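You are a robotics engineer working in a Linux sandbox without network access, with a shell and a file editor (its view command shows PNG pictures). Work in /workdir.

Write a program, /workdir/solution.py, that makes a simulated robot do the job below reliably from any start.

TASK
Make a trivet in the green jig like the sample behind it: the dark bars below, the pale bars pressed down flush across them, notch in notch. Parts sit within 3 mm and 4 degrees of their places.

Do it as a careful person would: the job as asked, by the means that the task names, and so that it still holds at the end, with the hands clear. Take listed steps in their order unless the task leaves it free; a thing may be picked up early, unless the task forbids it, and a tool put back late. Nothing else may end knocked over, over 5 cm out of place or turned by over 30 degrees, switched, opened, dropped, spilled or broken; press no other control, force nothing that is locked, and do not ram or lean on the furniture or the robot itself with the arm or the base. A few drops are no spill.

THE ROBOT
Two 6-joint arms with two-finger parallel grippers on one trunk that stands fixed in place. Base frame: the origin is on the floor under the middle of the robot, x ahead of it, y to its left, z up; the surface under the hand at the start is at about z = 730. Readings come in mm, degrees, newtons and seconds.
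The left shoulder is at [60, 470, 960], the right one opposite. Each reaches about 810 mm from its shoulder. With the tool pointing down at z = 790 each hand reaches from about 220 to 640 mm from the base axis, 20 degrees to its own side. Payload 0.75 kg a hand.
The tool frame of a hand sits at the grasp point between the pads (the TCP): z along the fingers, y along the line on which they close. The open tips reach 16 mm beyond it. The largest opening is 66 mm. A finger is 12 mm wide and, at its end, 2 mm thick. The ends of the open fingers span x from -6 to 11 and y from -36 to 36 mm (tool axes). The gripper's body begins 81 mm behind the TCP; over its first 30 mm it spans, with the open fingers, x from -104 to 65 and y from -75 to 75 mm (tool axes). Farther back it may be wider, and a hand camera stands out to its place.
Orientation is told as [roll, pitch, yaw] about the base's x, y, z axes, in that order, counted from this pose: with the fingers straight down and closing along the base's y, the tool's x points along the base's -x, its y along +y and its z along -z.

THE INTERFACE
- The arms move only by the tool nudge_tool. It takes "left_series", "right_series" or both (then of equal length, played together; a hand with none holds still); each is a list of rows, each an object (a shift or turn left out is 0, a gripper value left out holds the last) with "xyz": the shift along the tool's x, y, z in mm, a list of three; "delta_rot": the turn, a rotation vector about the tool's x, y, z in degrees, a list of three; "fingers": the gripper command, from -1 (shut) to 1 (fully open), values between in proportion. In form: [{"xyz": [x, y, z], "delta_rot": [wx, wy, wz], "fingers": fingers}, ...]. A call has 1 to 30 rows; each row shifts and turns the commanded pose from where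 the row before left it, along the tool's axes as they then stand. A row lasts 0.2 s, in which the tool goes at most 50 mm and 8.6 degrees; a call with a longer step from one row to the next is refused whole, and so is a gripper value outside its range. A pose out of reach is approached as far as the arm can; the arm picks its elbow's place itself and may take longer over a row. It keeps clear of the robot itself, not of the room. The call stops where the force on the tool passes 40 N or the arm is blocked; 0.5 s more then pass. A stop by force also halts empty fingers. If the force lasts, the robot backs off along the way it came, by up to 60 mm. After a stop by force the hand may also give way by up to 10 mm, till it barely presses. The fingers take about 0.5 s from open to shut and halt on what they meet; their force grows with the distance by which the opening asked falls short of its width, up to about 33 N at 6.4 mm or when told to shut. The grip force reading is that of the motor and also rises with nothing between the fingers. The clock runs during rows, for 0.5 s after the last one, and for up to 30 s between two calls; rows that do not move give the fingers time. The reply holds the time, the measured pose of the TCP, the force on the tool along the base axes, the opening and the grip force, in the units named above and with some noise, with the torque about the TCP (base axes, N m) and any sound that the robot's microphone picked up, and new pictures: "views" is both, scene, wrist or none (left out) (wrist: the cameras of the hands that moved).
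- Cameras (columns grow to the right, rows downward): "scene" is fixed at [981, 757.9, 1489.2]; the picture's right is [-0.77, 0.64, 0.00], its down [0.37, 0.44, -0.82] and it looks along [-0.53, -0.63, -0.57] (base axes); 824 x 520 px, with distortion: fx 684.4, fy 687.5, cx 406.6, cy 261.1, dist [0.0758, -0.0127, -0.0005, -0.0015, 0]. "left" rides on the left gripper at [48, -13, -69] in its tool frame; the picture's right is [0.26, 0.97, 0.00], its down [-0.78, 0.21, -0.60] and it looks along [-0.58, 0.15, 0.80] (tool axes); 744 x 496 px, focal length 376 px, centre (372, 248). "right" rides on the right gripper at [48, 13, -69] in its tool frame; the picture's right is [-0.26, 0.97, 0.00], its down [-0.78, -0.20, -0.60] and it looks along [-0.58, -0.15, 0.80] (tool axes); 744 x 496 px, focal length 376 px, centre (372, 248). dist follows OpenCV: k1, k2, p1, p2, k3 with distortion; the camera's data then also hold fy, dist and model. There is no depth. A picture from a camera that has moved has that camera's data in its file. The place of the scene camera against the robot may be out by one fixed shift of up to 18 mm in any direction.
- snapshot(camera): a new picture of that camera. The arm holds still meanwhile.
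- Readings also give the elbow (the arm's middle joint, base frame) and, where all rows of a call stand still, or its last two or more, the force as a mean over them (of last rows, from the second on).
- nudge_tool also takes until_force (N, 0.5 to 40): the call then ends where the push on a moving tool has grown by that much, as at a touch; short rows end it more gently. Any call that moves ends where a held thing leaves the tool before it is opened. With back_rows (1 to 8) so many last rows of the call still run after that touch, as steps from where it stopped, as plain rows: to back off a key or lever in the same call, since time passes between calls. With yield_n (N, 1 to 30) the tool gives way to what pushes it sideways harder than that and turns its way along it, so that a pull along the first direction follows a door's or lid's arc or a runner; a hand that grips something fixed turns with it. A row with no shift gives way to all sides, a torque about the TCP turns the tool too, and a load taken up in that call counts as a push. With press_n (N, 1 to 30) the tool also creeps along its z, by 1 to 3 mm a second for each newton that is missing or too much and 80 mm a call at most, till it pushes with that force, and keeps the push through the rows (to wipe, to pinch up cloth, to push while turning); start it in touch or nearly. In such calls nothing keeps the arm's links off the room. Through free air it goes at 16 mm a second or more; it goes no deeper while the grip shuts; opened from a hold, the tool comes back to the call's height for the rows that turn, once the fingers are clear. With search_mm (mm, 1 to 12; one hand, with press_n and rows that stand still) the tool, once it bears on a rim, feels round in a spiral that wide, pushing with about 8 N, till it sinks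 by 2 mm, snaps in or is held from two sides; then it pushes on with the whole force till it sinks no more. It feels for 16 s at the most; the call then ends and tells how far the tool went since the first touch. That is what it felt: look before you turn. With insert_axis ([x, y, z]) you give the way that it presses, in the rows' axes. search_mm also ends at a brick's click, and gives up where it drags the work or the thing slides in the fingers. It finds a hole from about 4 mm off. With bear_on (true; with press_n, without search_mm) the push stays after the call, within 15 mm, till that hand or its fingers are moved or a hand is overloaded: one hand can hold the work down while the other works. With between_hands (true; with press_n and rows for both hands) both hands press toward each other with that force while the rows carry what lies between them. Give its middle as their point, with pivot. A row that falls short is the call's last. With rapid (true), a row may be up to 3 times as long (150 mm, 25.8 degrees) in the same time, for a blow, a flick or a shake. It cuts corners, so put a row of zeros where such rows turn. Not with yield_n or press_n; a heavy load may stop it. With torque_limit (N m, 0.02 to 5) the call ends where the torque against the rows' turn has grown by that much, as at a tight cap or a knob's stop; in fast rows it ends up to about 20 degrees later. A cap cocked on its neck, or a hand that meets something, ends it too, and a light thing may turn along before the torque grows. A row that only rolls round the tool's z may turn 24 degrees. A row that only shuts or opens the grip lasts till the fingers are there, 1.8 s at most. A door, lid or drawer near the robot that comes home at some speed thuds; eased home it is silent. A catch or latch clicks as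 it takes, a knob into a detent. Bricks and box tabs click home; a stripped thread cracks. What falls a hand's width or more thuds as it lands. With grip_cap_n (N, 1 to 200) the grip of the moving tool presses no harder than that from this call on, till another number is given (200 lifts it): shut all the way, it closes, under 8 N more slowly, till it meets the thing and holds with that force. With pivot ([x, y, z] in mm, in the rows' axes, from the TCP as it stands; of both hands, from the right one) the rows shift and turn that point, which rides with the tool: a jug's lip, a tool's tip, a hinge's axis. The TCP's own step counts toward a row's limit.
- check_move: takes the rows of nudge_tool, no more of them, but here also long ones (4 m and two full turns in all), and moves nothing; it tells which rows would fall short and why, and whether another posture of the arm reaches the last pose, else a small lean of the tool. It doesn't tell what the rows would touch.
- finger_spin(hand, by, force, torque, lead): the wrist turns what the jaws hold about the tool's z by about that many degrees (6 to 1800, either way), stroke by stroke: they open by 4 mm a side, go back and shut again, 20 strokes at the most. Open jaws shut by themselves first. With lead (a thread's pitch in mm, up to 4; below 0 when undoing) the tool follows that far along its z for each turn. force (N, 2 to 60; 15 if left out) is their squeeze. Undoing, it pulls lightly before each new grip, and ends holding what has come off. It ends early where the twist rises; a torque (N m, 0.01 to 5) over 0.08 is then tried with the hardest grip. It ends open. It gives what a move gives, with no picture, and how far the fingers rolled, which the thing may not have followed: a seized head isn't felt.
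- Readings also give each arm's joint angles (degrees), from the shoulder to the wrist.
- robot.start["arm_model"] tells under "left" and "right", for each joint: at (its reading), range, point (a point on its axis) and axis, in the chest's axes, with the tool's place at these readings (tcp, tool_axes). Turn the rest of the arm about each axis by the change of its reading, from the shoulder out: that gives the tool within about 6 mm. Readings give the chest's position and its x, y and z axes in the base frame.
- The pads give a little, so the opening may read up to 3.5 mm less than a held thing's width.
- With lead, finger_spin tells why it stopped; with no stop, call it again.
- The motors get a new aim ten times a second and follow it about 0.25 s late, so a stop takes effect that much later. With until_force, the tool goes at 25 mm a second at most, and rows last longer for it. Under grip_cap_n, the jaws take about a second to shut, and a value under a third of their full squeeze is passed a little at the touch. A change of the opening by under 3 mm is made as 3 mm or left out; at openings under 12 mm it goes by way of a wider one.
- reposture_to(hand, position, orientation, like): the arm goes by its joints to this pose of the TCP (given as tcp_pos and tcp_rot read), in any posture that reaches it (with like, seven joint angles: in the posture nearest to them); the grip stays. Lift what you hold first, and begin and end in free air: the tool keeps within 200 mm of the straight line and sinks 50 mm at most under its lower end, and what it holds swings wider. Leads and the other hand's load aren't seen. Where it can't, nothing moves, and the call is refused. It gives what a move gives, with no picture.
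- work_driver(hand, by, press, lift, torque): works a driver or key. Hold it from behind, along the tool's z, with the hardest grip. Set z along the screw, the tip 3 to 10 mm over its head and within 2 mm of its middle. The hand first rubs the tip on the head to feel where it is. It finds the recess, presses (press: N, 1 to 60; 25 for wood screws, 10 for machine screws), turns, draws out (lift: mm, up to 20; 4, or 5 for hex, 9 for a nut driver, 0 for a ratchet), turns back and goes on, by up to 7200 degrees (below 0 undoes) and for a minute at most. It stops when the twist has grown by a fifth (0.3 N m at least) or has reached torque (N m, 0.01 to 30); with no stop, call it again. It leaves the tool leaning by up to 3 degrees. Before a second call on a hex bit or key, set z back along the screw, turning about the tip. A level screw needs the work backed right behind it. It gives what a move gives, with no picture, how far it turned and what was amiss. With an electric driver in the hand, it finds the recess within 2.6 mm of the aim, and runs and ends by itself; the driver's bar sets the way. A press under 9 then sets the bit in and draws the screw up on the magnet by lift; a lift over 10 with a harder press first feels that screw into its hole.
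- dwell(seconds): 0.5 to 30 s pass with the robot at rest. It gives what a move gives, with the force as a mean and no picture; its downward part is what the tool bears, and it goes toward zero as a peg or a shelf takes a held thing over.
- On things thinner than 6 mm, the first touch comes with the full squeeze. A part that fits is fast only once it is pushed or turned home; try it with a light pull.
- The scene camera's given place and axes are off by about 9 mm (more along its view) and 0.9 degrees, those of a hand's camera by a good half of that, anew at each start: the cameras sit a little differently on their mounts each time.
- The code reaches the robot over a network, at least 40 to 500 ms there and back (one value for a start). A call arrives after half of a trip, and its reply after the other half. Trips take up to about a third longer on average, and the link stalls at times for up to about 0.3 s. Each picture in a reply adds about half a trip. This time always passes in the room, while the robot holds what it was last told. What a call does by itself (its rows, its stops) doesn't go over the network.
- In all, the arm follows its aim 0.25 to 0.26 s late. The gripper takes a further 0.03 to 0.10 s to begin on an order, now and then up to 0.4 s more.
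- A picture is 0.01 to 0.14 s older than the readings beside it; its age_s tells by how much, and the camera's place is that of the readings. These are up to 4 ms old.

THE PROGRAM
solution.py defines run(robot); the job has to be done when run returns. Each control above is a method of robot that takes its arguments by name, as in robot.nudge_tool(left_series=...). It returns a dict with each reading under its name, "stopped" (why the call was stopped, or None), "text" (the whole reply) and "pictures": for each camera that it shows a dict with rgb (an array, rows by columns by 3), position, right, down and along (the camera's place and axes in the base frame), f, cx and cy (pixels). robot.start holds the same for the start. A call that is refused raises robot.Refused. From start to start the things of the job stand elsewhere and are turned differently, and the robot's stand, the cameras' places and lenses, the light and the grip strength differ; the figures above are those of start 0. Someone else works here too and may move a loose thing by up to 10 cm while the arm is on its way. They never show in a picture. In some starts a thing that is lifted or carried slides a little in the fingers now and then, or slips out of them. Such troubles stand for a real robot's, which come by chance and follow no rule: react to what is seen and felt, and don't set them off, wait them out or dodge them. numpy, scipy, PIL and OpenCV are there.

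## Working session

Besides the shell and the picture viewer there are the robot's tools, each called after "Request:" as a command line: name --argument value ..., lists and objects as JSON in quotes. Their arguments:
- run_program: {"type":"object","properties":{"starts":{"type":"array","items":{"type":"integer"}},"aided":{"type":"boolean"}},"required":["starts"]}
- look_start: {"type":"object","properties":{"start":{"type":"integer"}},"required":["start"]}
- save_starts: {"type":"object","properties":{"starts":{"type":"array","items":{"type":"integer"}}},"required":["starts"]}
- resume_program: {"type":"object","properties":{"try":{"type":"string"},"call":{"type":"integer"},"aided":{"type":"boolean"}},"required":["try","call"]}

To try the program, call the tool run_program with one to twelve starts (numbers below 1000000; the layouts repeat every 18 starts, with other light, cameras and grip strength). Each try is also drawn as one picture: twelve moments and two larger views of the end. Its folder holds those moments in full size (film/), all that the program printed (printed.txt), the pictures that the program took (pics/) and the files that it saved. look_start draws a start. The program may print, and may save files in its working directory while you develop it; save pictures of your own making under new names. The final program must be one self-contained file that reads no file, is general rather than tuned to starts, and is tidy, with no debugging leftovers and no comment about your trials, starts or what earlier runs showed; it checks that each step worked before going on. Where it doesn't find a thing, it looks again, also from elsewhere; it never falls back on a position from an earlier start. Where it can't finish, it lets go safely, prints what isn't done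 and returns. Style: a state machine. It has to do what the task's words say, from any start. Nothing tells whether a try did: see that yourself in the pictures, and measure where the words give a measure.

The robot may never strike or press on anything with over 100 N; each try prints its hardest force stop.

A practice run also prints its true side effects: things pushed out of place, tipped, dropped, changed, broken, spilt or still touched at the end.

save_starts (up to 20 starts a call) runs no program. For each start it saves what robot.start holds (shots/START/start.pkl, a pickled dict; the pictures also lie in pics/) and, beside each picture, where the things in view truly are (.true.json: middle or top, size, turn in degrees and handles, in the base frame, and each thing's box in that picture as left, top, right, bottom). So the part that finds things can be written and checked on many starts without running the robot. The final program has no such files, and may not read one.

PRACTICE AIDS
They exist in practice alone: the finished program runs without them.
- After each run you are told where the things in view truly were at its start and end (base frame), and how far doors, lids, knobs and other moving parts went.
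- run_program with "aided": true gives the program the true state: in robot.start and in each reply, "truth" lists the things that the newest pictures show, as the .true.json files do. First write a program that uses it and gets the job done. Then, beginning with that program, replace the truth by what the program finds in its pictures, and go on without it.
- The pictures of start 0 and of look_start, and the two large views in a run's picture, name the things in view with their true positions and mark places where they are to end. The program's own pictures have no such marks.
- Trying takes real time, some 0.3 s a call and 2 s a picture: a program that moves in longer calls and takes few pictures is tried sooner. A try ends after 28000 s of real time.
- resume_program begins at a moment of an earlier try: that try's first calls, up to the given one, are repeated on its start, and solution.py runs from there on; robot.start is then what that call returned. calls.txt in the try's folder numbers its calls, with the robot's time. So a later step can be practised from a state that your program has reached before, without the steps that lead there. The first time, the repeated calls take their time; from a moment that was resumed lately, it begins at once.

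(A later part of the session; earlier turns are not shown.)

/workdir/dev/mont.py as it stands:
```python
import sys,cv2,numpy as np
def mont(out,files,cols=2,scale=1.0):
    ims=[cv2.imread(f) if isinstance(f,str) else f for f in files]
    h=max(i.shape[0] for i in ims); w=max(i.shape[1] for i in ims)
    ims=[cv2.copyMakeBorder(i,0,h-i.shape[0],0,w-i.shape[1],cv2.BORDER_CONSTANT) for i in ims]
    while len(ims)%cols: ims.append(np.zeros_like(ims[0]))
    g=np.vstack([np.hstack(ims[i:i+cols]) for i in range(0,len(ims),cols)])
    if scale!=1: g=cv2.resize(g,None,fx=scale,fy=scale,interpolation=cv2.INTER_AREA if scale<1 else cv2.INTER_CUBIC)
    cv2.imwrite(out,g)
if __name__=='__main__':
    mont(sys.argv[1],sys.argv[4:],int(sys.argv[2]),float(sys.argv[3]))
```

```bash
cd /workdir; grep -A40 "dark 124 mm bar \[" runs/008_start8/trace.txt | cut -c1-170 | head -24; echo; grep -E "^#|inspect|press_on|verify|calib|Setback|find|search|!call" runs/008_start0/trace.txt | cut -c1-420; R=runs/008_start8; ls $R | tail -22 | tr '\n' ' '
```

```text
#50 t=112 left dark 124 mm bar [304.2 235.9 739. ] -> 4 cost 0.1 tilt -0 off -20 roll 0 lean 0
   follow v24 True 243/253 bar [-0.4  2.3  0. ] [ 0.  0. -0.] tool [-0.2  1.  -0.4] op 50.1
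     hover #52 [ 1.   0.  29.6]
   follow v25 True 197/265 bar [-0.   0.2  0. ] [0. 0. 0.] tool [-0.1  0.6 -0.3] op 50.1
     creep #53 [-0.1  0.3 16.9]
     creep #54 [-0.5  0.5  7. ]
     creep #55 [0.2 0.6 0.2]
   follow v26 False 7/151 bar [0. 0. 0.] [0. 0. 0.] tool [0. 0. 0.] op 12.9
   stopped in carry the bar is not seen in the fingers
Setback in CARRY: the bar is not seen in the fingers
   recover #58 -> CARRY
   follow v27 False 9/145 bar [0. 0. 0.] [0. 0. 0.] tool [0. 0. 0.] op 12.9
   stopped in carry the bar is not seen in the fingers
Setback in CARRY: the bar is not seen in the fingers
   recover #59 -> CARRY
   follow v28 False 10/140 bar [0. 0. 0.] [0. 0. 0.] tool [0. 0. 0.] op 12.9
   stopped in carry the bar is not seen in the fingers
Setback in CARRY: the bar is not seen in the fingers
   recover #60 -> CARRY
   follow v29 False 14/147 bar [0. 0. 0.] [0. 0. 0.] tool [0. 0. 0.] op 12.9
   stopped in carry the bar is not seen in the fingers
Setback in CARRY: the bar is not seen in the fingers
   recover #61 -> CARRY
   follow v30 False 12/145 bar [0. 0. 0.] [0. 0. 0.] tool [0. 0. 0.] op 12.9

   find v1 right [('d124', [248.0, 47.0, 739.0]), ('d190', [553.0, 44.0, 739.0])]
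   find v2 right [('p190', [543.0, -263.0, 739.0]), ('p218', [483.0, -310.0, 739.0]), ('p190', [494.0, -374.0, 739.0])]
   find v3 right []
   find v4 right [('p124', [267.0, -338.0, 739.0]), ('p124', [327.0, -348.0, 739.0])]
   find v5 left []
   find v6 left [('d218', [491.0, 118.0, 739.0]), ('d190', [530.0, 177.0, 739.0])]
   find v7 left []
   find v8 left [('d124', [301.0, 141.0, 739.0])]
#12 t=52 left dark 124 mm bar [300.9 140.7 739. ] -> 4 cost 0.5 tilt 14 off -23 roll 0 lean 0
   inspect [[0.1, 0.3, -0.6], [0.1, 0.5, -0.3]] -> CHOOSE
#30 t=81 right dark 124 mm bar [250.2  52.7 739. ] -> 0 cost 1.1 tilt -0 off -20 roll -8 lean 0
   inspect [[-0.2, -0.1, -1.4], [-0.2, -0.5, -1.7]] -> CHOOSE
#49 t=118 left dark 190 mm bar [530.3 179.2 739. ] -> 3 cost 1.7 tilt 24 off 14 roll 0 lean 0
   inspect [[0.0, 0.4, 0.0], [0.0, 0.5, 0.7]] -> CHOOSE
#68 t=152 left dark 218 mm bar [491.  119.6 739. ] -> [264.  24.] cost 4.4 tilt -0 off -20 roll 0 lean 0
Setback in LOWER: the bar did not go down
   inspect [[-0.8, -2.8, 0.0], [-0.8, -1.9, 0.0]] -> CHOOSE
#88 t=188 right dark 218 mm bar [266.3  23.2 739. ] -> 2 cost 0.1 tilt -0 off -20 roll 0 lean 0
   inspect [[0.0, -0.3, -0.3], [0.0, -0.3, -1.0]] -> CHOOSE
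#108 t=224 left dark 190 mm bar [555.4  50.  739. ] -> [264.  12.] cost 5.7 tilt 14 off 15 roll 8 lean 0
   inspect [[-1.6, -2.0, 0.0], [-1.6, -1.6, 0.0]] -> CHOOSE
#125 t=258 right dark 190 mm bar [265.8  10.4 739. ] -> 1 cost 0.1 tilt -0 off -20 roll 0 lean 0
   inspect [[-0.0, 0.1, -0.4], [-0.0, -0.4, -0.9]] -> CHOOSE
#147 t=296 right pale 190 mm bar [ 493.7 -370.2  739. ] -> 1 cost 0.0 tilt -0 off -20 roll 0 lean 0
   inspect [[-0.1, -0.4, 0.2], [-0.1, 0.2, -0.5]] -> PRESS
   press_on right lean 0 force 17 h -0.3
   press_on right lean 0 force 17 h 0.1
#176 t=341 right pale 218 mm bar [ 483.4 -305.8  739. ] -> 2 cost 0.1 tilt -0 off -20 roll 0 lean 0
   find v68 right [('p218', [495.0, -386.0, 739.0])]
   search #180 -> CHOOSE
#180 t=352 right pale 218 mm bar [ 494.7 -386.4  739. ] -> 2 cost 0.0 tilt -0 off -20 roll 0 lean 0
   inspect [[-0.0, 0.4, -0.5], [-0.0, 0.1, -0.6]] -> PRESS
   press_on right lean 0 force 17 h -0.3
   press_on right lean 0 force 17 h 0.3
#211 t=399 right pale 190 mm bar [ 544.2 -258.5  739. ] -> 3 cost 0.1 tilt -0 off -20 roll 0 lean 0
   inspect [[-0.1, 0.5, -0.7], [-0.1, 0.0, -0.7]] -> PRESS
   press_on right lean 10 force 17 h -0.1
   press_on right lean 0 force 17 h 0.1
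#241 t=446 right pale 124 mm bar [ 326.5 -345.1  739. ] -> 0 cost 0.1 tilt -0 off -20 roll 0 lean 0
Setback in LOWER: the bar did not go down
   inspect [[-0.1, 0.4, -1.0], [-0.1, -0.3, -0.9]] -> PRESS
   press_on right lean 0 force 17 h -0.3
   press_on right lean 0 force 17 h -0.1
#281 t=505 right pale 124 mm bar [ 267.4 -335.3  739. ] -> 4 cost 0.2 tilt -0 off -20 roll 0 lean 0
   inspect [[-0.4, 0.1, -0.6], [-0.4, -0.1, -0.5]] -> PRESS
   press_on right lean 10 force 17 h 0.2
   press_on right lean 0 force 17 h 0.2
   verify v101 [('d124', np.float64(0.67), [0.4, 1.2]), ('d190', np.float64(0.58), [0.3, 0.3]), ('d218', np.float64(0.66), [0.3, 1.4]), ('d190', np.float64(0.55), [0.1, 0.8]), ('d124', np.float64(0.79), [0.2, 0.4]), ('p124', np.float64(0.75), [0.5, 0.2]), ('p190', np.float64(0.78), [0.2, 0.5]), ('p218', np.float64(0.81), [0.3, 0.4]), ('p190', np.float64(0.73), [0.4, 0.5]), ('p124', np.float64(0.72), [0.6, 0.5])] -> F
   calib [ 1.7  1.3 -1.1 -4.7 -1.2 -2. ] [ 0.  -0.1 -0.6 -0.   0.3  0. ] [ 0.1  0.7  0.4 -0.6 -0.4 -0.2] [0.9]
   calib [ 0.7  0.6 -0.3 -2.  -1.5 -0. ] [ 0.  -0.2 -0.4  0.1 -0.   0. ] [-0.8 -0.3 -0.3  0.9  0.2 -1.1] [0.9]
v012_follow.jpg v013_follow.jpg v014_follow.jpg v015_follow.jpg v016_follow.jpg v017_follow.jpg v018_follow.jpg v019_follow.jpg v020_follow.jpg v021_follow.jpg v022_follow.jpg v023_follow.jpg v024_follow.jpg v025_follow.jpg v026_follow.jpg v027_follow.jpg v028_follow.jpg v029_follow.jpg v030_follow.jpg v031_follow.jpg v032_follow.jpg v033_follow.jpg 
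```

```bash
cd /workdir; grep -E "^#|inspect|press_on|verify|calib|Setback|search|!call" runs/008_start17/trace.txt | cut -c1-420; grep -B16 Setback runs/008_start0/trace.txt | cut -c1-150 | grep -v stopped
```

```text
   search #14 -> CHOOSE
#14 t=0 left dark 124 mm bar [345.  181.1 739. ] -> 4 cost 0.1 tilt -0 off -20 roll 0 lean 0
   inspect [[-0.2, 0.0, -0.6], [-0.2, 0.1, -1.2]] -> CHOOSE
#35 t=100 left dark 190 mm bar [574.2 173.1 739. ] -> 3 cost 0.8 tilt -14 off -17 roll 0 lean 0
   inspect [[-0.0, 0.0, 0.4], [-0.0, 0.0, -0.9]] -> CHOOSE
#54 t=131 left dark 218 mm bar [593.5 212.3 739. ] -> 2 cost 1.7 tilt 24 off 14 roll 0 lean 0
   inspect [[-0.0, 0.1, -1.4], [-0.0, -0.1, -0.6]] -> CHOOSE
#74 t=167 left dark 190 mm bar [601.  294.9 739. ] -> 1 cost 4.1 tilt 32 off 50 roll 0 lean 0
   inspect [[0.2, -0.5, -0.5], [0.2, -0.4, -0.1]] -> CHOOSE
#94 t=201 left dark 124 mm bar [400.7 231.  739. ] -> [336.   0.] cost 4.6 tilt -0 off -20 roll 0 lean 0
   inspect [[-3.5, 2.4, 0.0], [-3.5, -0.4, -0.0]] -> CHOOSE
#109 t=228 right dark 124 mm bar [335.   -3.5 739. ] -> 0 cost 0.5 tilt 14 off -23 roll 0 lean 0
   inspect [[0.2, 0.1, 0.2], [0.2, -0.1, 0.7]] -> CHOOSE
#132 t=270 right pale 124 mm bar [ 379.  -202.8  739. ] -> 0 cost 0.5 tilt 14 off -22 roll 0 lean 0
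   inspect [[1.3, -7.0, 0.0], [0.6, 6.7, 0.0]] -> CHOOSE
#148 t=308 left pale 124 mm bar [336.2 -11.  739. ] -> 0 cost 0.1 tilt -0 off -20 roll 0 lean 0
   inspect [[0.2, 0.6, -1.0], [0.2, 0.2, -0.5]] -> PRESS
   press_on left lean 0 force 17 h 0.4
   press_on left lean 18 force 17 h 0.3
#181 t=364 right pale 190 mm bar [ 558.1 -244.4  739. ] -> 1 cost 0.9 tilt -14 off -17 roll 0 lean 0
   inspect [[-0.0, 0.0, -0.1], [-0.0, 0.2, -0.0]] -> PRESS
   press_on left lean 0 force 17 h 0.5
   press_on left lean 31 force 17 h -0.1
#215 t=430 right pale 218 mm bar [ 573.1 -195.   739. ] -> 2 cost 2.4 tilt 14 off 54 roll 0 lean 0
   inspect [[0.0, -0.5, 9.6], [-0.0, 1.0, 6.6]] -> PRESS
   press_on left lean 10 force 17 h 8.8
   press_on right lean 10 force 17 h -0.1
   press_on left lean 10 force 24 h 0.5
   press_on right lean 10 force 24 h -0.3
#272 t=552 right pale 190 mm bar [ 545.6 -133.6  739. ] -> 3 cost 4.5 tilt 32 off 52 roll 0 lean 0
   inspect [[0.3, -0.2, -0.9], [0.3, 0.5, -0.1]] -> PRESS
   press_on left lean 18 force 17 h 0.3
   press_on right lean 18 force 17 h -0.7
#307 t=630 left pale 124 mm bar [ 317.  -179.7  739. ] -> 4 cost 13.0 tilt 32 off 49 roll 0 lean -8
   inspect [[0.0, -0.3, 1.4], [0.0, 0.3, 1.6]] -> PRESS
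   press_on left lean 31 force 17 h 0.4
   press_on right lean 31 force 17 h -0.7
   verify v94 [('d124', np.float64(0.48), [0.1, -0.0]), ('d190', np.float64(0.6), [0.3, 0.4]), ('d218', np.float64(0.64), [0.4, 0.2]), ('d190', np.float64(0.58), [0.2, 0.4]), ('d124', np.float64(0.68), [0.3, 0.4]), ('p124', np.float64(0.79), [0.3, 0.2]), ('p190', np.float64(0.78), [0.3, 0.2]), ('p218', np.float64(0.75), [0.5, 8.5]), ('p190', np.float64(0.77), [0.4, -0.0]), ('p124', np.float64(0.75), [0.3, 0.5])] -> P
   calib [ 1.2 -2.1  1.6 -1.7 -1.2  0.6] [ 0.   0.8 -0.2  0.5 -0.1  0. ] [-0.2  0.9  0.  -0.   0.1 -0.3] [-3.4]
   calib [-1.8 -1.   0.3  4.5  2.7 -0.8] [ 0.   0.4 -0.5 -0.3 -0.1  0. ] [ 0.9  0.2  0.2 -1.  -0.4  1.1] [-3.4]
   press_on left lean 10 force 17 h 0.5
   press_on right lean 10 force 17 h -0.5
   verify v95 [('d124', np.float64(0.61), [0.1, 0.1]), ('d190', np.float64(0.59), [0.3, 0.4]), ('d218', np.float64(0.62), [0.4, 0.2]), ('d190', np.float64(0.56), [0.2, 0.3]), ('d124', np.float64(0.68), [0.3, 0.4]), ('p124', np.float64(0.81), [0.1, 0.2]), ('p190', np.float64(0.76), [0.3, 0.4]), ('p218', np.float64(0.79), [0.7, 8.5]), ('p190', np.float64(0.79), [0.4, 0.1]), ('p124', np.float64(0.74), [0.3, 0.6])] -> PR
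   calib [ 1.2 -2.1  1.6 -1.7 -1.2  0.6] [ 0.   0.8 -0.2  0.5 -0.1  0. ] [-0.2  1.1 -0.5  0.2  0.4 -0.3] [-3.4]
   calib [-1.8 -1.   0.3  4.5  2.7 -0.8] [ 0.   0.4 -0.5 -0.3 -0.1  0. ] [ 0.  -0.7  0.6 -0.7 -0.1  0.1] [-3.4]
   press_on left lean 10 force 17 h 0.4
   press_on right lean 10 force 17 h -0.5
   verify v96 [('d124', np.float64(0.56), [0.2, 0.1]), ('d190', np.float64(0.63), [0.2, 0.2]), ('d218', np.float64(0.62), [0.2, 0.1]), ('d190', np.float64(0.59), [0.3, 0.4]), ('d124', np.float64(0.68), [0.2, 0.4]), ('p124', np.float64(0.8), [0.0, 0.2]), ('p190', np.float64(0.78), [0.4, 0.4]), ('p218', np.float64(0.73), [0.5, 8.7]), ('p190', np.float64(0.77), [0.4, 0.2]), ('p124', np.float64(0.75), [0.2, 0.6])] -> PRE
   calib [ 1.2 -2.2  1.6 -1.7 -1.2  0.6] [ 0.   0.8 -0.2  0.5 -0.1  0. ] [-0.   1.3 -1.   0.1  0.5 -0.2] [-3.5]
   calib [-1.9 -1.   0.3  4.5  2.7 -0.8] [ 0.   0.4 -0.5 -0.3 -0.1  0. ] [ 0.3 -0.2  0.6 -0.8 -0.6  0.4] [-3.5]
   press_on left lean 10 force 17 h 0.5
   press_on right lean 10 force 17 h -0.8
   verify v97 [('d124', np.float64(0.75), [0.1, 0.4]), ('d190', np.float64(0.65), [0.3, 0.6]), ('d218', np.float64(0.63), [0.3, 0.3]), ('d190', np.float64(0.57), [0.3, 0.5]), ('d124', np.float64(0.7), [0.2, 0.6]), ('p124', np.float64(0.79), [0.0, 0.3]), ('p190', np.float64(0.75), [0.4, 0.6]), ('p218', np.float64(0.78), [0.5, 0.5]), ('p190', np.float64(0.76), [0.4, 0.3]), ('p124', np.float64(0.72), [0.2, 0.6])] -> FIN
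   calib [ 1.2 -2.2  1.6 -1.7 -1.2  0.6] [ 0.   0.8 -0.2  0.5 -0.1  0. ] [ 0.   1.1 -0.5  0.   0.3  0.1] [-3.5]
   calib [-1.9 -1.   0.3  4.5  2.7 -0.8] [ 0.   0.4 -0.6 -0.3 -0.1  0. ] [ 0.2  0.2 -0.1 -1.   0.   0.3] [-3.5]
   follow v29 True 276/323 bar [-0.   0.3  0.4] [ 0.5 -0.2  0. ] tool [ 0.7 -0.7 -0.2] op 66.1
   inspect [[0.0, 0.4, 0.0], [0.0, 0.5, 0.7]] -> CHOOSE
#68 t=152 left dark 218 mm bar [491.  119.6 739. ] -> [264.  24.] cost 4.4 tilt -0 off -20 roll 0 lean 0
   follow v30 True 367/375 bar [-0.6  0.2  0. ] [-0.   0.  -0.1] tool [ 0.5 -1.   1.2] op 50.2
     hover #70 [-0.2  0.5 34. ]
   follow v31 True 308/316 bar [0.8 0.3 0. ] [-0.   0.  -0.1] tool [-0.   0.3  1.5] op 50.2
     creep #71 [ 1.5 -0.4 15.8]
     creep #72 [-1.   1.   6.5]
     creep #73 [-0.7  0.1  0.5]
   follow v32 True 280/289 bar [-0.1  0.   0.4] [-0.3 -0.5  0.2] tool [ 0.4 -0.2  0.9] op 12.9
   follow v33 True 265/288 bar [ 0.1  0.  -0.1] [-0.2 -0.  -0. ] tool [ 0.7  0.3 -0.3] op 12.9
     hover #77 along 0.9 across -0.5/-0.1 h 19.0/23.4
   follow v34 True 263/286 bar [ 0.1  0.  -0.1] [-0.1 -0.  -0. ] tool [-0.2  0.1 -0. ] op 12.9
     creep #78 along 1.0 across 0.1/0.7 h 4.4/5.1
     push #79 along -1.5 across -0.3/-1.5 h 4.1/6.4 F [-4.2  9.3  2.8] 1.5
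Setback in LOWER: the bar did not go down
--
     creep #245 [-0.8  2.2  6.4]
     creep #246 [ 0.3 -0.  -0.3]
   follow v85 True 172/174 bar [-0.7 -0.  -0.1] [-0.3  0.2 -0.1] tool [-0.6 -0.2 -0.2] op 12.9
   follow v86 True 139/154 bar [ 0.1  0.  -0.1] [-0.1  0.1 -0. ] tool [0.2 1.  0.2] op 12.9
     hover #250 along -0.4 across -1.0/-0.9 h 44.6/49.3
   follow v87 True 158/173 bar [ 0.   0.  -0.1] [-0.1  0.1 -0. ] tool [ 0.   0.2 -0.2] op 12.9
     hover #251 along -2.3 across -0.3/0.3 h 30.3/33.6
   follow v88 True 150/170 bar [ 0.   0.  -0.1] [-0.  0.  0.] tool [-0.7 -0.1  0.2] op 12.9
     creep #252 along -0.8 across 0.1/1.2 h 24.5/27.0
     creep #253 along 0.1 across -0.5/0.8 h 20.4/22.6
     creep #254 along 2.0 across -1.7/-0.7 h 16.9/18.8
     creep #255 along 3.6 across -3.1/-2.2 h 16.9/19.0
     push #256 along 3.9 across -3.7/-2.7 h 16.9/18.7 F [-4.5 -4.4 25.3] 5
     push #257 along 6.4 across -6.1/-5.1 h 16.3/18.8 F [-4.4 -3.2 22. ] 4
     push #258 along 6.4 across -6.4/-5.3 h 16.1/18.6 F [ 1.5  4.1 35.6] 10
Setback in LOWER: the bar did not go down
```

```bash
cd /workdir; R=runs/008_start8; dev/py dev/mont.py pics/m.png 3 0.7 $R/v025*.jpg $R/v026*.jpg $R/v030*.jpg runs/008_start0/v067*.jpg runs/008_start17/v094*.jpg runs/008_start17/v097*.jpg; grep -A30 "^#132" runs/008_start17/trace.txt | cut -c1-150 | head -22;  grep -A40 "^#215" runs/008_start17/trace.txt | cut -c1-150 | head -40 | tail -32
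```

```text
#132 t=270 right pale 124 mm bar [ 379.  -202.8  739. ] -> 0 cost 0.5 tilt 14 off -22 roll 0 lean 0
   follow v51 True 250/343 bar [-0.1 -0.1  0. ] [0.  0.  0.1] tool [-0.4 -1.2  0.2] op 50.0
     hover #134 [ 2.3 -1.2 31.5]
   follow v52 True 210/295 bar [ 0.1 -0.   0. ] [0. 0. 0.] tool [-0.6 -0.7  0.5] op 50.0
     creep #135 [-1.3  0.5 16.6]
     creep #136 [-1.3 -0.8  5.8]
     creep #137 [-0.8 -0.2 -0.5]
   follow v53 True 235/259 bar [-1.  -0.2  0.5] [ 0.1 -0.5  0.4] tool [-0.3 -0.3 -0.4] op 12.9
   follow v54 True 228/233 bar [-0.2  0.   1.9] [-0.3  5.4 -0.1] tool [ 0.  -0.3 -0.9] op 12.9
   follow v55 True 226/231 bar [-0. -0.  0.] [-0.1 -0.  -0. ] tool [-0.   0.  -0.1] op 12.9
   follow v56 True 235/265 bar [-0.1  0.  -0. ] [0.1 0.1 0. ] tool [-0.  -0.   0.1] op 12.9
     hover #142 along -0.5 across -4.2/-4.3 h 18.4/21.3
   follow v57 True 236/268 bar [-0.   0.   0.1] [ 0.1 -0.1  0. ] tool [-0.5 -0.3  0.5] op 12.9
     creep #143 along -1.5 across 0.7/0.9 h 4.2/4.7
     push #144 along 0.3 across -0.2/0.0 h 4.3/5.3 F [ -5.1 -11.1   1. ] 1.5
     push #145 along 1.2 across 0.1/0.2 h 5.3/6.3 F [ 2.   3.2 -0.6] 0
   follow v58 True 264/272 bar [ 0.4 -0.4  0. ] [-0. -0.  6.] tool [0.5 0.1 0.2] op 66.0
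   inspect [[1.3, -7.0, 0.0], [0.6, 6.7, 0.0]] -> CHOOSE
#148 t=308 left pale 124 mm bar [336.2 -11.  739. ] -> 0 cost 0.1 tilt -0 off -20 roll 0 lean 0
   follow v59 True 255/264 bar [-0.2  0.3  0. ] [-0. -0.  0.] tool [-2.3 -1.4 -0.3] op 50.0
     hover #151 [-2.2 -2.2 32. ]
   follow v60 True 251/253 bar [-0.1  0.   0. ] [-0.  0.  0.] tool [-1.1 -0.4 -0.4] op 50.0
   follow v75 True 201/203 bar [ 0.3 -0.   0.1] [0.1 0.8 0.2] tool [-0.2  0.1 -0.4] op 13.3
   follow v76 True 145/172 bar [ 0.2  0.1 -0.1] [-0.3 -0.  -0. ] tool [ 0.6 -0.3 -0.4] op 13.3
     hover #228 along -0.4 across 1.0/0.9 h 39.5/42.2
   follow v77 True 134/161 bar [ 0.1  0.1 -0.1] [-0.2  0.  -0. ] tool [-0.1 -0.1 -0.3] op 13.3
     hover #229 along 1.0 across -2.6/-2.5 h 36.4/39.9
   follow v78 True 130/149 bar [ 0.1  0.  -0.1] [-0.1  0.  -0. ] tool [-0.1  0.1  0.1] op 13.3
     creep #230 along 1.2 across -2.1/-2.5 h 29.7/33.0
     creep #231 along -0.1 across 1.6/1.2 h 18.6/18.8
     creep #232 along 0.3 across 0.9/0.5 h 19.0/19.5
     creep #233 along -2.2 across -0.2/-0.3 h 12.7/12.1
     creep #234 along -1.8 across -0.8/-0.7 h 8.4/7.4
     push #235 along -2.1 across -1.6/0.9 h 8.7/4.2 F [-10.9  -6.3  11.7] 5
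     push #236 along -3.5 across -1.9/2.1 h 9.2/-0.2 F [-3.   2.7 19. ] 10
     push #237 along -3.9 across -2.0/2.7 h 13.9/3.6 F [-12.3 -10.4  -0.1] 0
   follow v79 True 139/200 bar [-0.2  0.   8.1] [-0.8 -0.   0.4] tool [0.  0.6 0.1] op 66.0
   inspect [[0.0, -0.5, 9.6], [-0.0, 1.0, 6.6]] -> PRESS
     hover #243 [523.1  84.8 782.2] [1.  0.  3.4]
     creep #244 [522.3  84.6 770.3] [-10.7  10.    2.7]
     push #245 [522.2  85.4 769.7] [-7.7  6.2 23.4]
   press_on left lean 10 force 17 h 8.8
     hover #250 [518.8 -66.3 772.9] [11.8 10.4 -3.4]
     creep #251 [522.1 -63.8 773.6] [-11.4 -11.    1.4]
     creep #252 [521.7 -63.8 770.3] [-11.2 -10.8   2.9]
     push #253 [520.3 -67.  760.7] [ 3.7  4.3 20.6]
   press_on right lean 10 force 17 h -0.1
     hover #258 [521.   84.1 780.6] [ 0.9 -0.5  3.5]
     creep #259 [521.3  84.8 772.9] [-0.6 -0.8  3.3]
     creep #260 [519.7  85.8 769.2] [ 2.4 -1.2  3.1]
     push #261 [517.3  88.8 761.2] [-10.2   7.4  25.3]
   press_on left lean 10 force 24 h 0.5
     hover #266 [517.4 -65.3 774.2] [14.  13.7 -3.5]
     creep #267 [525.5 -63.9 775.1] [-12.5 -10.9   2.8]
```

View /workdir/pics/m.png

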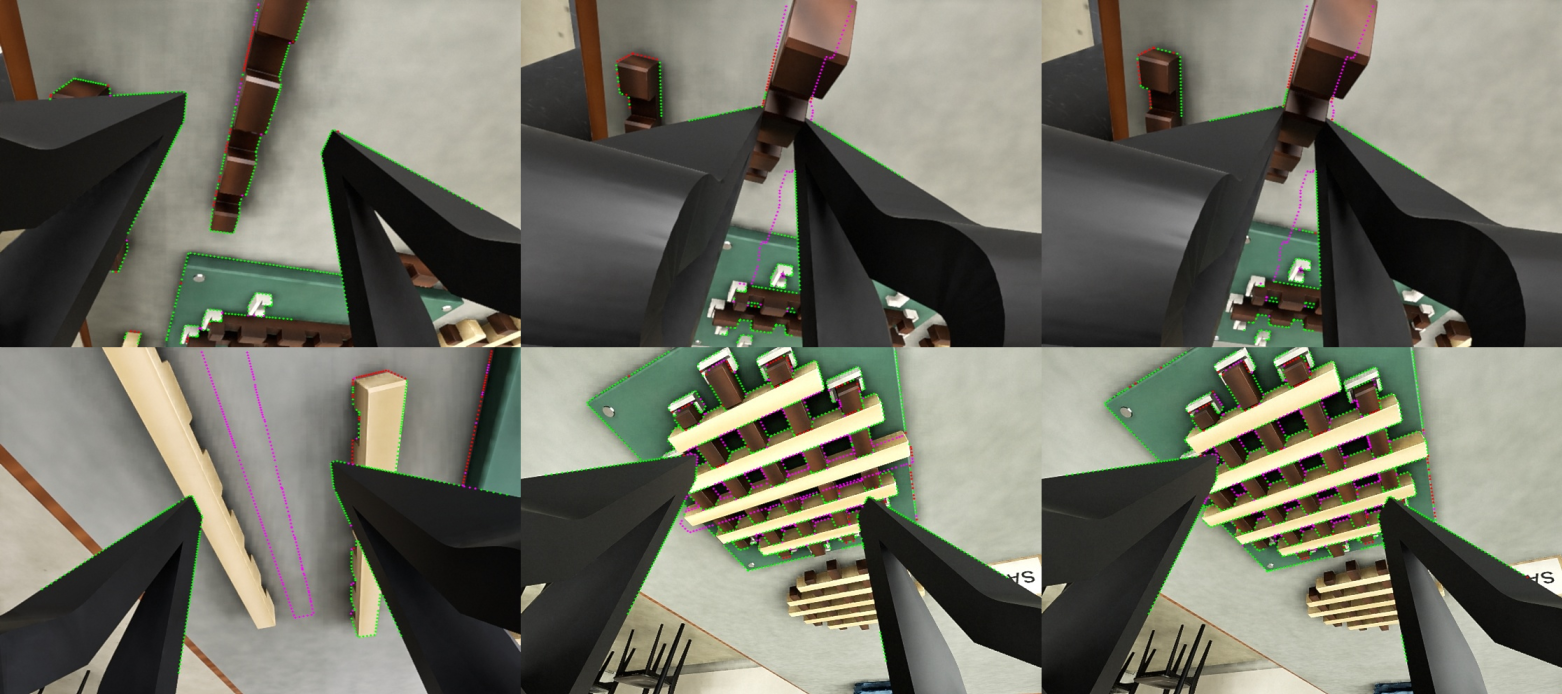

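```bash
cd /workdir; wc -l src/*.py dev/*; cat src/a_head.py src/b_shapes.py src/c_pictures.py
```

```text
    92 src/a_head.py
    82 src/b_shapes.py
   162 src/c_pictures.py
    79 src/d_belief.py
   268 src/e_arm.py
   114 src/f_world.py
   154 src/g_search.py
   201 src/h_plans.py
   349 src/i_job.py
    57 dev/ba0.py
    12 dev/ba1.py
    50 dev/ba2.py
    14 dev/ba3.pkl
    24 dev/ba3b.pkl
    28 dev/base0.py
    35 dev/base1.py
    25 dev/bev0.py
    11 dev/c1.py
     7 dev/cams3.pkl
    28 dev/dbg.py
    19 dev/err0.py
    22 dev/err1.py
    30 dev/err3.pkl
    63 dev/fit0.py
    14 dev/k1.py
    34 dev/kin0.py
    32 dev/lib.py
     2 dev/mk
    11 dev/mont.py
    47 dev/mount.pkl
    72 dev/p1.py
    31 dev/p2.py
     4 dev/p3.py
    13 dev/probe_base.py
     2 dev/py
    17 dev/t1.py
    24 dev/t2.py
    16 dev/t3.py
    11 dev/t4.py
    88 dev/trace.py
   193 dev/vis0.py
  2537 total
"""Builds the cross-lap trivet in the green jig.

Lengths are in mm and angles in radians. Poses are 4 x 4 matrices in the base frame.
"""
import enum
import itertools
from collections import namedtuple

import cv2
import numpy as np
from scipy.spatial import ConvexHull
from scipy.spatial.transform import Rotation

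DEG = np.pi / 180
SIDES = ("left", "right")
TABLE, GREEN, WHITE, DARK, PALE, BLACK = range(6)
HIDDEN = -1

TABLE_Z = 730.0
PLATE_HALF = np.array([127.7, 111.8])
PLATE_HEIGHT = 12.0
HOLDER_HEIGHT = 8.2
PITCH = 38.0
BAR_WIDTH, BAR_HEIGHT = 14.0, 18.0
NOTCH_WIDTH, NOTCH_CHAMFER = 15.0, 1.5
LANE_LENGTHS = (124.0, 190.0, 218.0, 190.0, 124.0)
FINGERTIP = np.array([3.7, 0.0, 16.0])
FULL_OPENING = 66.0
HAND_CORNERS = np.array([(x, y, -81) for x in (-30, 15, 58) for y in (-76, -38, 0, 38, 76)]
                        + [(x, y, -48) for x in (-24, 31) for y in (-42, 42)]
                        + [(-104, y, -97) for y in (-24, 24)] + [(48, 0, -64), FINGERTIP], float)
CHEST_FRONT, CHEST_TOP = 174.0, 850.0


# ---------------------------------------------------------------- poses

def turn(vector):
    return cv2.Rodrigues(np.asarray(vector, float))[0]


def turn_vector(rotation):
    return Rotation.from_matrix(rotation).as_rotvec()


def pose(rotation=np.eye(3), place=(0, 0, 0)):
    result = np.eye(4)
    result[:3, :3], result[:3, 3] = rotation, place
    return result


def flat_pose(x, y, z, yaw=0.0):
    return pose(turn([0, 0, yaw]), (x, y, z))


def rolled(angle):
    return pose(turn([angle, 0, 0]))


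def inverse(frame):
    return pose(frame[:3, :3].T, -frame[:3, :3].T @ frame[:3, 3])


def carry(frame, points):
    return np.asarray(points) @ frame[:3, :3].T + frame[:3, 3]


def nudged(frame, twist):
    """The frame shifted by twist[:3] and turned about its own origin by twist[3:]."""
    return pose(turn(twist[3:]) @ frame[:3, :3], frame[:3, 3] + twist[:3])


def raised(frame, height):
    return pose(frame[:3, :3], frame[:3, 3] + [0, 0, height])


def twist_between(start, end):
    return np.r_[end[:3, 3] - start[:3, 3], turn_vector(end[:3, :3] @ start[:3, :3].T)]


def lever(arm):
    """Matrix that moves the reference point of a twist by `arm`."""
    x, y, z = arm
    result = np.eye(6)
    result[:3, 3:] = [[0, z, -y], [-z, 0, x], [y, -x, 0]]
    return result


def spread(shift, angle):
    """Six standard deviations from those of the shift (mm) and of the turn (degrees)."""
    return np.r_[np.ones(3) * shift, np.ones(3) * angle * DEG]


# ---------------------------------------------------------------- shapes

class Solid:
    """A union of convex pieces of one material, with points sampled along their edges."""

    def __init__(self, material, pieces):
        self.material = material
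        self.pieces = []
        samples = []
        for corners in map(np.array, pieces):
            planes = np.unique(ConvexHull(corners).equations.round(5) + 0.0, axis=0)
            self.pieces.append((corners, planes))
            touching = np.abs(corners @ planes[:, :3].T + planes[:, 3]) < 0.01
            for i, j in itertools.combinations(range(len(corners)), 2):
                faces = planes[touching[i] & touching[j], :3]
                if len(faces) < 2 or material == HIDDEN:
                    continue
                edge = corners[j] - corners[i]
                length = np.linalg.norm(edge)
                count = max(1, int(length))
                rank = np.arange(count)
                points = corners[i] + np.outer((rank + 0.5) / count, edge)
                shared = np.tile(np.r_[edge / length, faces[0], faces[-1]], (count, 1))
                samples.append(np.c_[points, shared, rank - count // 2])
        samples = np.vstack(samples) if samples else np.zeros((0, 13))
        self.points, self.tangents, self.face_a, self.face_b, rank = np.hsplit(samples, [3, 6, 9, 12])
        self.rank = rank[:, 0]


def block(xs, ys, zs):
    return list(itertools.product(xs, ys, zs))


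def plate_solid():
    rim = ((0, -PLATE_HEIGHT), (0, -0.8), (0.8, 0))
    return Solid(GREEN, [[(sx * (PLATE_HALF[0] - inset), sy * (PLATE_HALF[1] - inset), z)
                          for sx in (-1, 1) for sy in (-1, 1) for inset, z in rim]])


def holders_solid():
    def wall(thickness):
        return (0, 0), (thickness, 0), (thickness, HOLDER_HEIGHT), (2, HOLDER_HEIGHT), (0, HOLDER_HEIGHT - 3)

    pieces = []
    for (lane, length), sx in itertools.product(enumerate(LANE_LENGTHS), (-1, 1)):
        y, end = (lane - 2) * PITCH, length / 2 + 0.4
        pieces.append([(sx * (end + u), y + v, z) for u, z in wall(5.2) for v in (-11.5, 11.5)])
        pieces += [[(sx * x, y + sy * (7.3 + u), z) for u, z in wall(4.2) for x in (end - 8, end)]
                   for sy in (-1, 1)]
    return Solid(WHITE, pieces)


def notch_places(length):
    count = 3 if length < 150 else 5
    return (np.arange(count) - count // 2) * PITCH


def bar_solid(material, length):
    """A bar along x, about its middle, with the notches toward +z."""
    faces, top, cut = (-BAR_WIDTH / 2, BAR_WIDTH / 2), BAR_HEIGHT / 2, NOTCH_CHAMFER
    notches = notch_places(length)
    pieces = [block((-length / 2, length / 2), faces, (-top, 0))]
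    for a, b in zip(np.r_[-length / 2, notches + NOTCH_WIDTH / 2], np.r_[notches - NOTCH_WIDTH / 2, length / 2]):
        profile = [(a, 0), (b, 0)]
        profile += [(a, top)] if a == -length / 2 else [(a, top - cut), (a + cut, top)]
        profile += [(b, top)] if b == length / 2 else [(b, top - cut), (b - cut, top)]
        pieces.append([(x, y, z) for x, z in profile for y in faces])
    return Solid(material, pieces)


FINGER = np.array(block((-1.2, 8.7), (0, 1.8), [16]) + block((-21.8, 20.3), (5.7, 27.4), [-42]))
KNUCKLE = np.array([(x, y, z) for x, z in ((16, -33), (29, -42), (33, -60), (-26, -60), (-19, -36))
                    for y in (3, 32)])
FINGER_SOLIDS = {sign: (Solid(BLACK, [FINGER * [1, sign, 1]]), Solid(HIDDEN, [KNUCKLE * [1, sign, 1]]))
                 for sign in (-1, 1)}
SAMPLE_SOLID = Solid(HIDDEN, [[(130 * np.cos(a), 130 * np.sin(a), z)
                               for a in np.arange(12) * np.pi / 6 for z in (0, BAR_HEIGHT)]])
PALM_SOLID = Solid(HIDDEN, [block((-55, 65), (-80, 80), (-150, -78)), block((-110, -40), (-35, 35), (-160, -78)),
                            block((-45, 45), (-45, 45), (-240, -78))])
LINK_SOLID = Solid(HIDDEN, [block((-45, 45), (-45, 45), (-45, 350))])


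# ---------------------------------------------------------------- pictures

class View:
    """One picture. Image points are kept as x / z and y / z in the camera's frame."""

    def __init__(self, camera, picture):
        self.camera = camera
        self.rgb = picture["rgb"].astype(np.float32)
        self.size = np.array(self.rgb.shape[1::-1])
        self.focal = picture["f"]
        self.scale = np.array([picture["f"], picture.get("fy", picture["f"])])
        self.centre = np.array([picture["cx"], picture["cy"]]) - 0.5
        self.distortion = picture.get("dist")

    def pixels(self, spots):
        if self.distortion is not None:
            k1, k2, p1, p2, k3 = self.distortion
            x, y = spots[..., 0], spots[..., 1]
            r2 = np.minimum(x * x + y * y, 2.0)
            gain = 1 + r2 * (k1 + r2 * (k2 + r2 * k3))
            spots = np.stack([x * gain + 2 * p1 * x * y + p2 * (r2 + 2 * x * x),
                              y * gain + p1 * (r2 + 2 * y * y) + 2 * p2 * x * y], -1)
        return spots * self.scale + self.centre

    def shows(self, spots, margin=5):
        pixels = self.pixels(spots)
        return ((pixels > margin) & (pixels < self.size - 1 - margin)).all(-1)

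    def colours(self, spots):
        pixels = self.pixels(spots).astype(np.float32)
        return cv2.remap(self.rgb, pixels[..., 0], pixels[..., 1], cv2.INTER_LINEAR,
                         borderMode=cv2.BORDER_REPLICATE)


def told_pose(picture):
    axes = np.array([picture["right"], picture["down"], picture["along"]]).T
    return pose(Rotation.from_matrix(axes).as_matrix(), picture["position"])


def above(value, level, softness):
    return 0.5 + 0.5 * np.tanh((value - level) / (2 * softness))


def likeness(colours):
    """How much each colour looks like each of the materials, from 0 to 1."""
    r, g, b = np.moveaxis(colours + 8, -1, 0)
    red, yellow, light = np.log(r / g), np.log(g / b), g - 8
    green = np.maximum(above(g - r, 13, 2), above(-red, 0.24, 0.025))
    brown = above(red, 0.15, 0.035) * above(red - yellow, -0.1, 0.04) * above(-light, -120, 15)
    pale = above((r + g) / 2 - b, 23, 2.5) * above(yellow - red, 0.04, 0.03) * (1 - green)
    grey = (1 - green) * (1 - brown) * (1 - pale)
    dark = np.maximum(brown, 0.7 * above(-light, -25, 5) * (1 - green))
    black = above(-light, -70, 8) * (1 - brown) * above(red, -0.25, 0.04)
    return np.stack([grey * above(light, 45, 8), green, grey * above(light, 90, 15), dark, pale, black], -1)


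def cast_rays(spots, things):
    """Material, depth and index of the nearest of `things` (solid, pose in the camera) at each spot."""
    rays = np.c_[spots, np.ones(len(spots))]
    depth, index = np.full(len(spots), 1e9), np.full(len(spots), -1)
    for number, (solid, frame) in enumerate(things):
        for corners, planes in solid.pieces:
            corners = carry(frame, corners)
            if corners[:, 2].max() < 1:
                continue
            near = np.arange(len(spots))
            if corners[:, 2].min() > 1:
                outline = corners[:, :2] / corners[:, 2:]
                (x0, y0), (x1, y1) = outline.min(0), outline.max(0)
                near = near[(rays[:, 0] > x0) & (rays[:, 0] < x1) & (rays[:, 1] > y0) & (rays[:, 1] < y1)]
                if not len(near):
                    continue
            normals = planes[:, :3] @ frame[:3, :3].T
            slope = normals @ rays[near].T + 1e-12
            crossing = (normals @ frame[:3, 3] - planes[:, 3])[:, None] / slope
            enter = np.where(slope < 0, crossing, -1e9).max(0)
            leave = np.where(slope > 0, crossing, 1e9).min(0)
            hit = (enter < leave) & (enter > 0) & (enter < depth[near])
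            depth[near[hit]], index[near[hit]] = enter[hit], number
    materials = np.array([solid.material for solid, _ in things] + [TABLE])
    return materials[index], depth, index


class Outline:
    """The points where the chosen things should show an edge against another material."""

    ALIKE = ((TABLE, WHITE), (DARK, BLACK), (WHITE, PALE))

    def __init__(self, view, things, chosen, spacing=5.0):
        found = np.vstack([self.rim(view, things[number], number, spacing) for number in chosen])
        points, normals, owner = found[:, :3], found[:, 3:5], found[:, 5].astype(int)
        inner = np.array([solid.material for solid, _ in things])[owner]
        steps = np.array([-2.5, -0.2, 0.2, 2.5])[:, None, None] / view.focal
        probes = points[:, :2] / points[:, 2:] + steps * normals
        material, depth, index = (a.reshape(4, -1) for a in cast_rays(probes.reshape(-1, 2), things))
        outer = material[2]
        keep = ((index[1] == owner) & (material[0] == inner) & (outer != inner) & (material[3] == outer)
                & (outer != HIDDEN) & (depth[2] > 0.99 * points[:, 2] - 0.5))
        for a, b in self.ALIKE:
            keep &= ~((inner == a) & (outer == b) | (inner == b) & (outer == a))
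        self.view = view
        self.points, self.normals, self.owner = points[keep], normals[keep], owner[keep]
        self.inner, self.outer = inner[keep], outer[keep]
        self.tolerance = np.hypot(1.1, 0.35 * view.focal / self.points[:, 2])

    @staticmethod
    def rim(view, thing, number, spacing):
        solid, frame = thing
        eye = inverse(frame)[:3, 3] - solid.points
        facing_a, facing_b = (eye * solid.face_a).sum(1), (eye * solid.face_b).sum(1)
        points = carry(frame, solid.points)
        on_rim = (facing_a * facing_b < 0) & (points[:, 2] > 15)
        points = points[on_rim]
        spots = points[:, :2] / points[:, 2:]

        def in_picture(directions):
            directions = directions[on_rim] @ frame[:3, :3].T
            return (directions[:, :2] - spots * directions[:, 2:]) / points[:, 2:]

        along = in_picture(solid.tangents)
        stretch = np.linalg.norm(along, axis=1) + 1e-9
        normals = along[:, ::-1] * [-1, 1] / stretch[:, None]
        normals *= np.sign((normals * in_picture(solid.face_a + solid.face_b)).sum(1))[:, None]
        stride = np.clip(np.round(spacing / (stretch * view.focal)), 1, 30)
        keep = view.shows(spots) & (solid.rank[on_rim] % stride == 0)
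        return np.c_[points, normals, np.full(len(points), number)][keep]

    def sensitivity(self, camera):
        """Pixels that each point moves along its normal per twist about the camera, in base axes."""
        depth = self.points[:, 2:]
        slope = np.c_[self.normals, -(self.normals * self.points[:, :2]).sum(1, keepdims=True) / depth]
        slope = slope / depth * self.view.focal @ camera[:3, :3].T
        return np.c_[slope, np.cross(self.points @ camera[:3, :3].T, slope)]

    def seek(self, reach):
        """Offset in pixels and quality of the best matching edge within `reach` of each point."""
        count = len(self.points)
        if not count:
            return np.zeros(0), np.zeros(0)
        reach = (np.ones(count) * reach)[:, None]
        widest = int(np.ceil(reach.max()))
        steps = np.arange(-widest - 4.0, widest + 5.0)
        normals = self.normals[:, None] / self.view.focal
        line = (self.points[:, :2] / self.points[:, 2:])[:, None] + steps[:, None] * normals
        sideways = normals[..., ::-1] * [1, -1]
        colours = sum(self.view.colours(line + k * sideways) for k in (-1, 0, 1)) / 3
        rows, like = np.arange(count), likeness(colours)
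        inside, outside = like[rows, :, self.inner], like[rows, :, self.outer]
        finger, glossy = self.inner == BLACK, np.isin(self.inner, (DARK, PALE))
        inside[glossy] = np.maximum(inside[glossy], 0.4 * like[glossy, :, TABLE])
        outside[finger] = above(colours[finger, :, 1], 70, 8)
        fitting = (inside[:, 1:-7] + inside[:, 2:-6]) * (outside[:, 6:-2] + outside[:, 7:-1]) / 4
        contrast = np.linalg.norm(colours[:, 4:-2] - colours[:, 2:-4], axis=2)
        before, here, after = contrast[:, :-2], contrast[:, 1:-1], contrast[:, 2:]
        steps = steps[4:-4]
        quality = fitting * (here >= before) * (here >= after) * here / (here + 25) * (np.abs(steps) <= reach)
        best = (quality * np.exp(-0.5 * (steps / (reach + 1)) ** 2)).argmax(1)
        before, here, after, quality = (a[rows, best] for a in (before, here, after, quality))
        fraction = np.clip(0.5 * (before - after) / np.minimum(before - 2 * here + after, -1e-6), -0.5, 0.5)
        return steps[best] + fraction, np.where(quality > 0.15, quality, 0.0)
```

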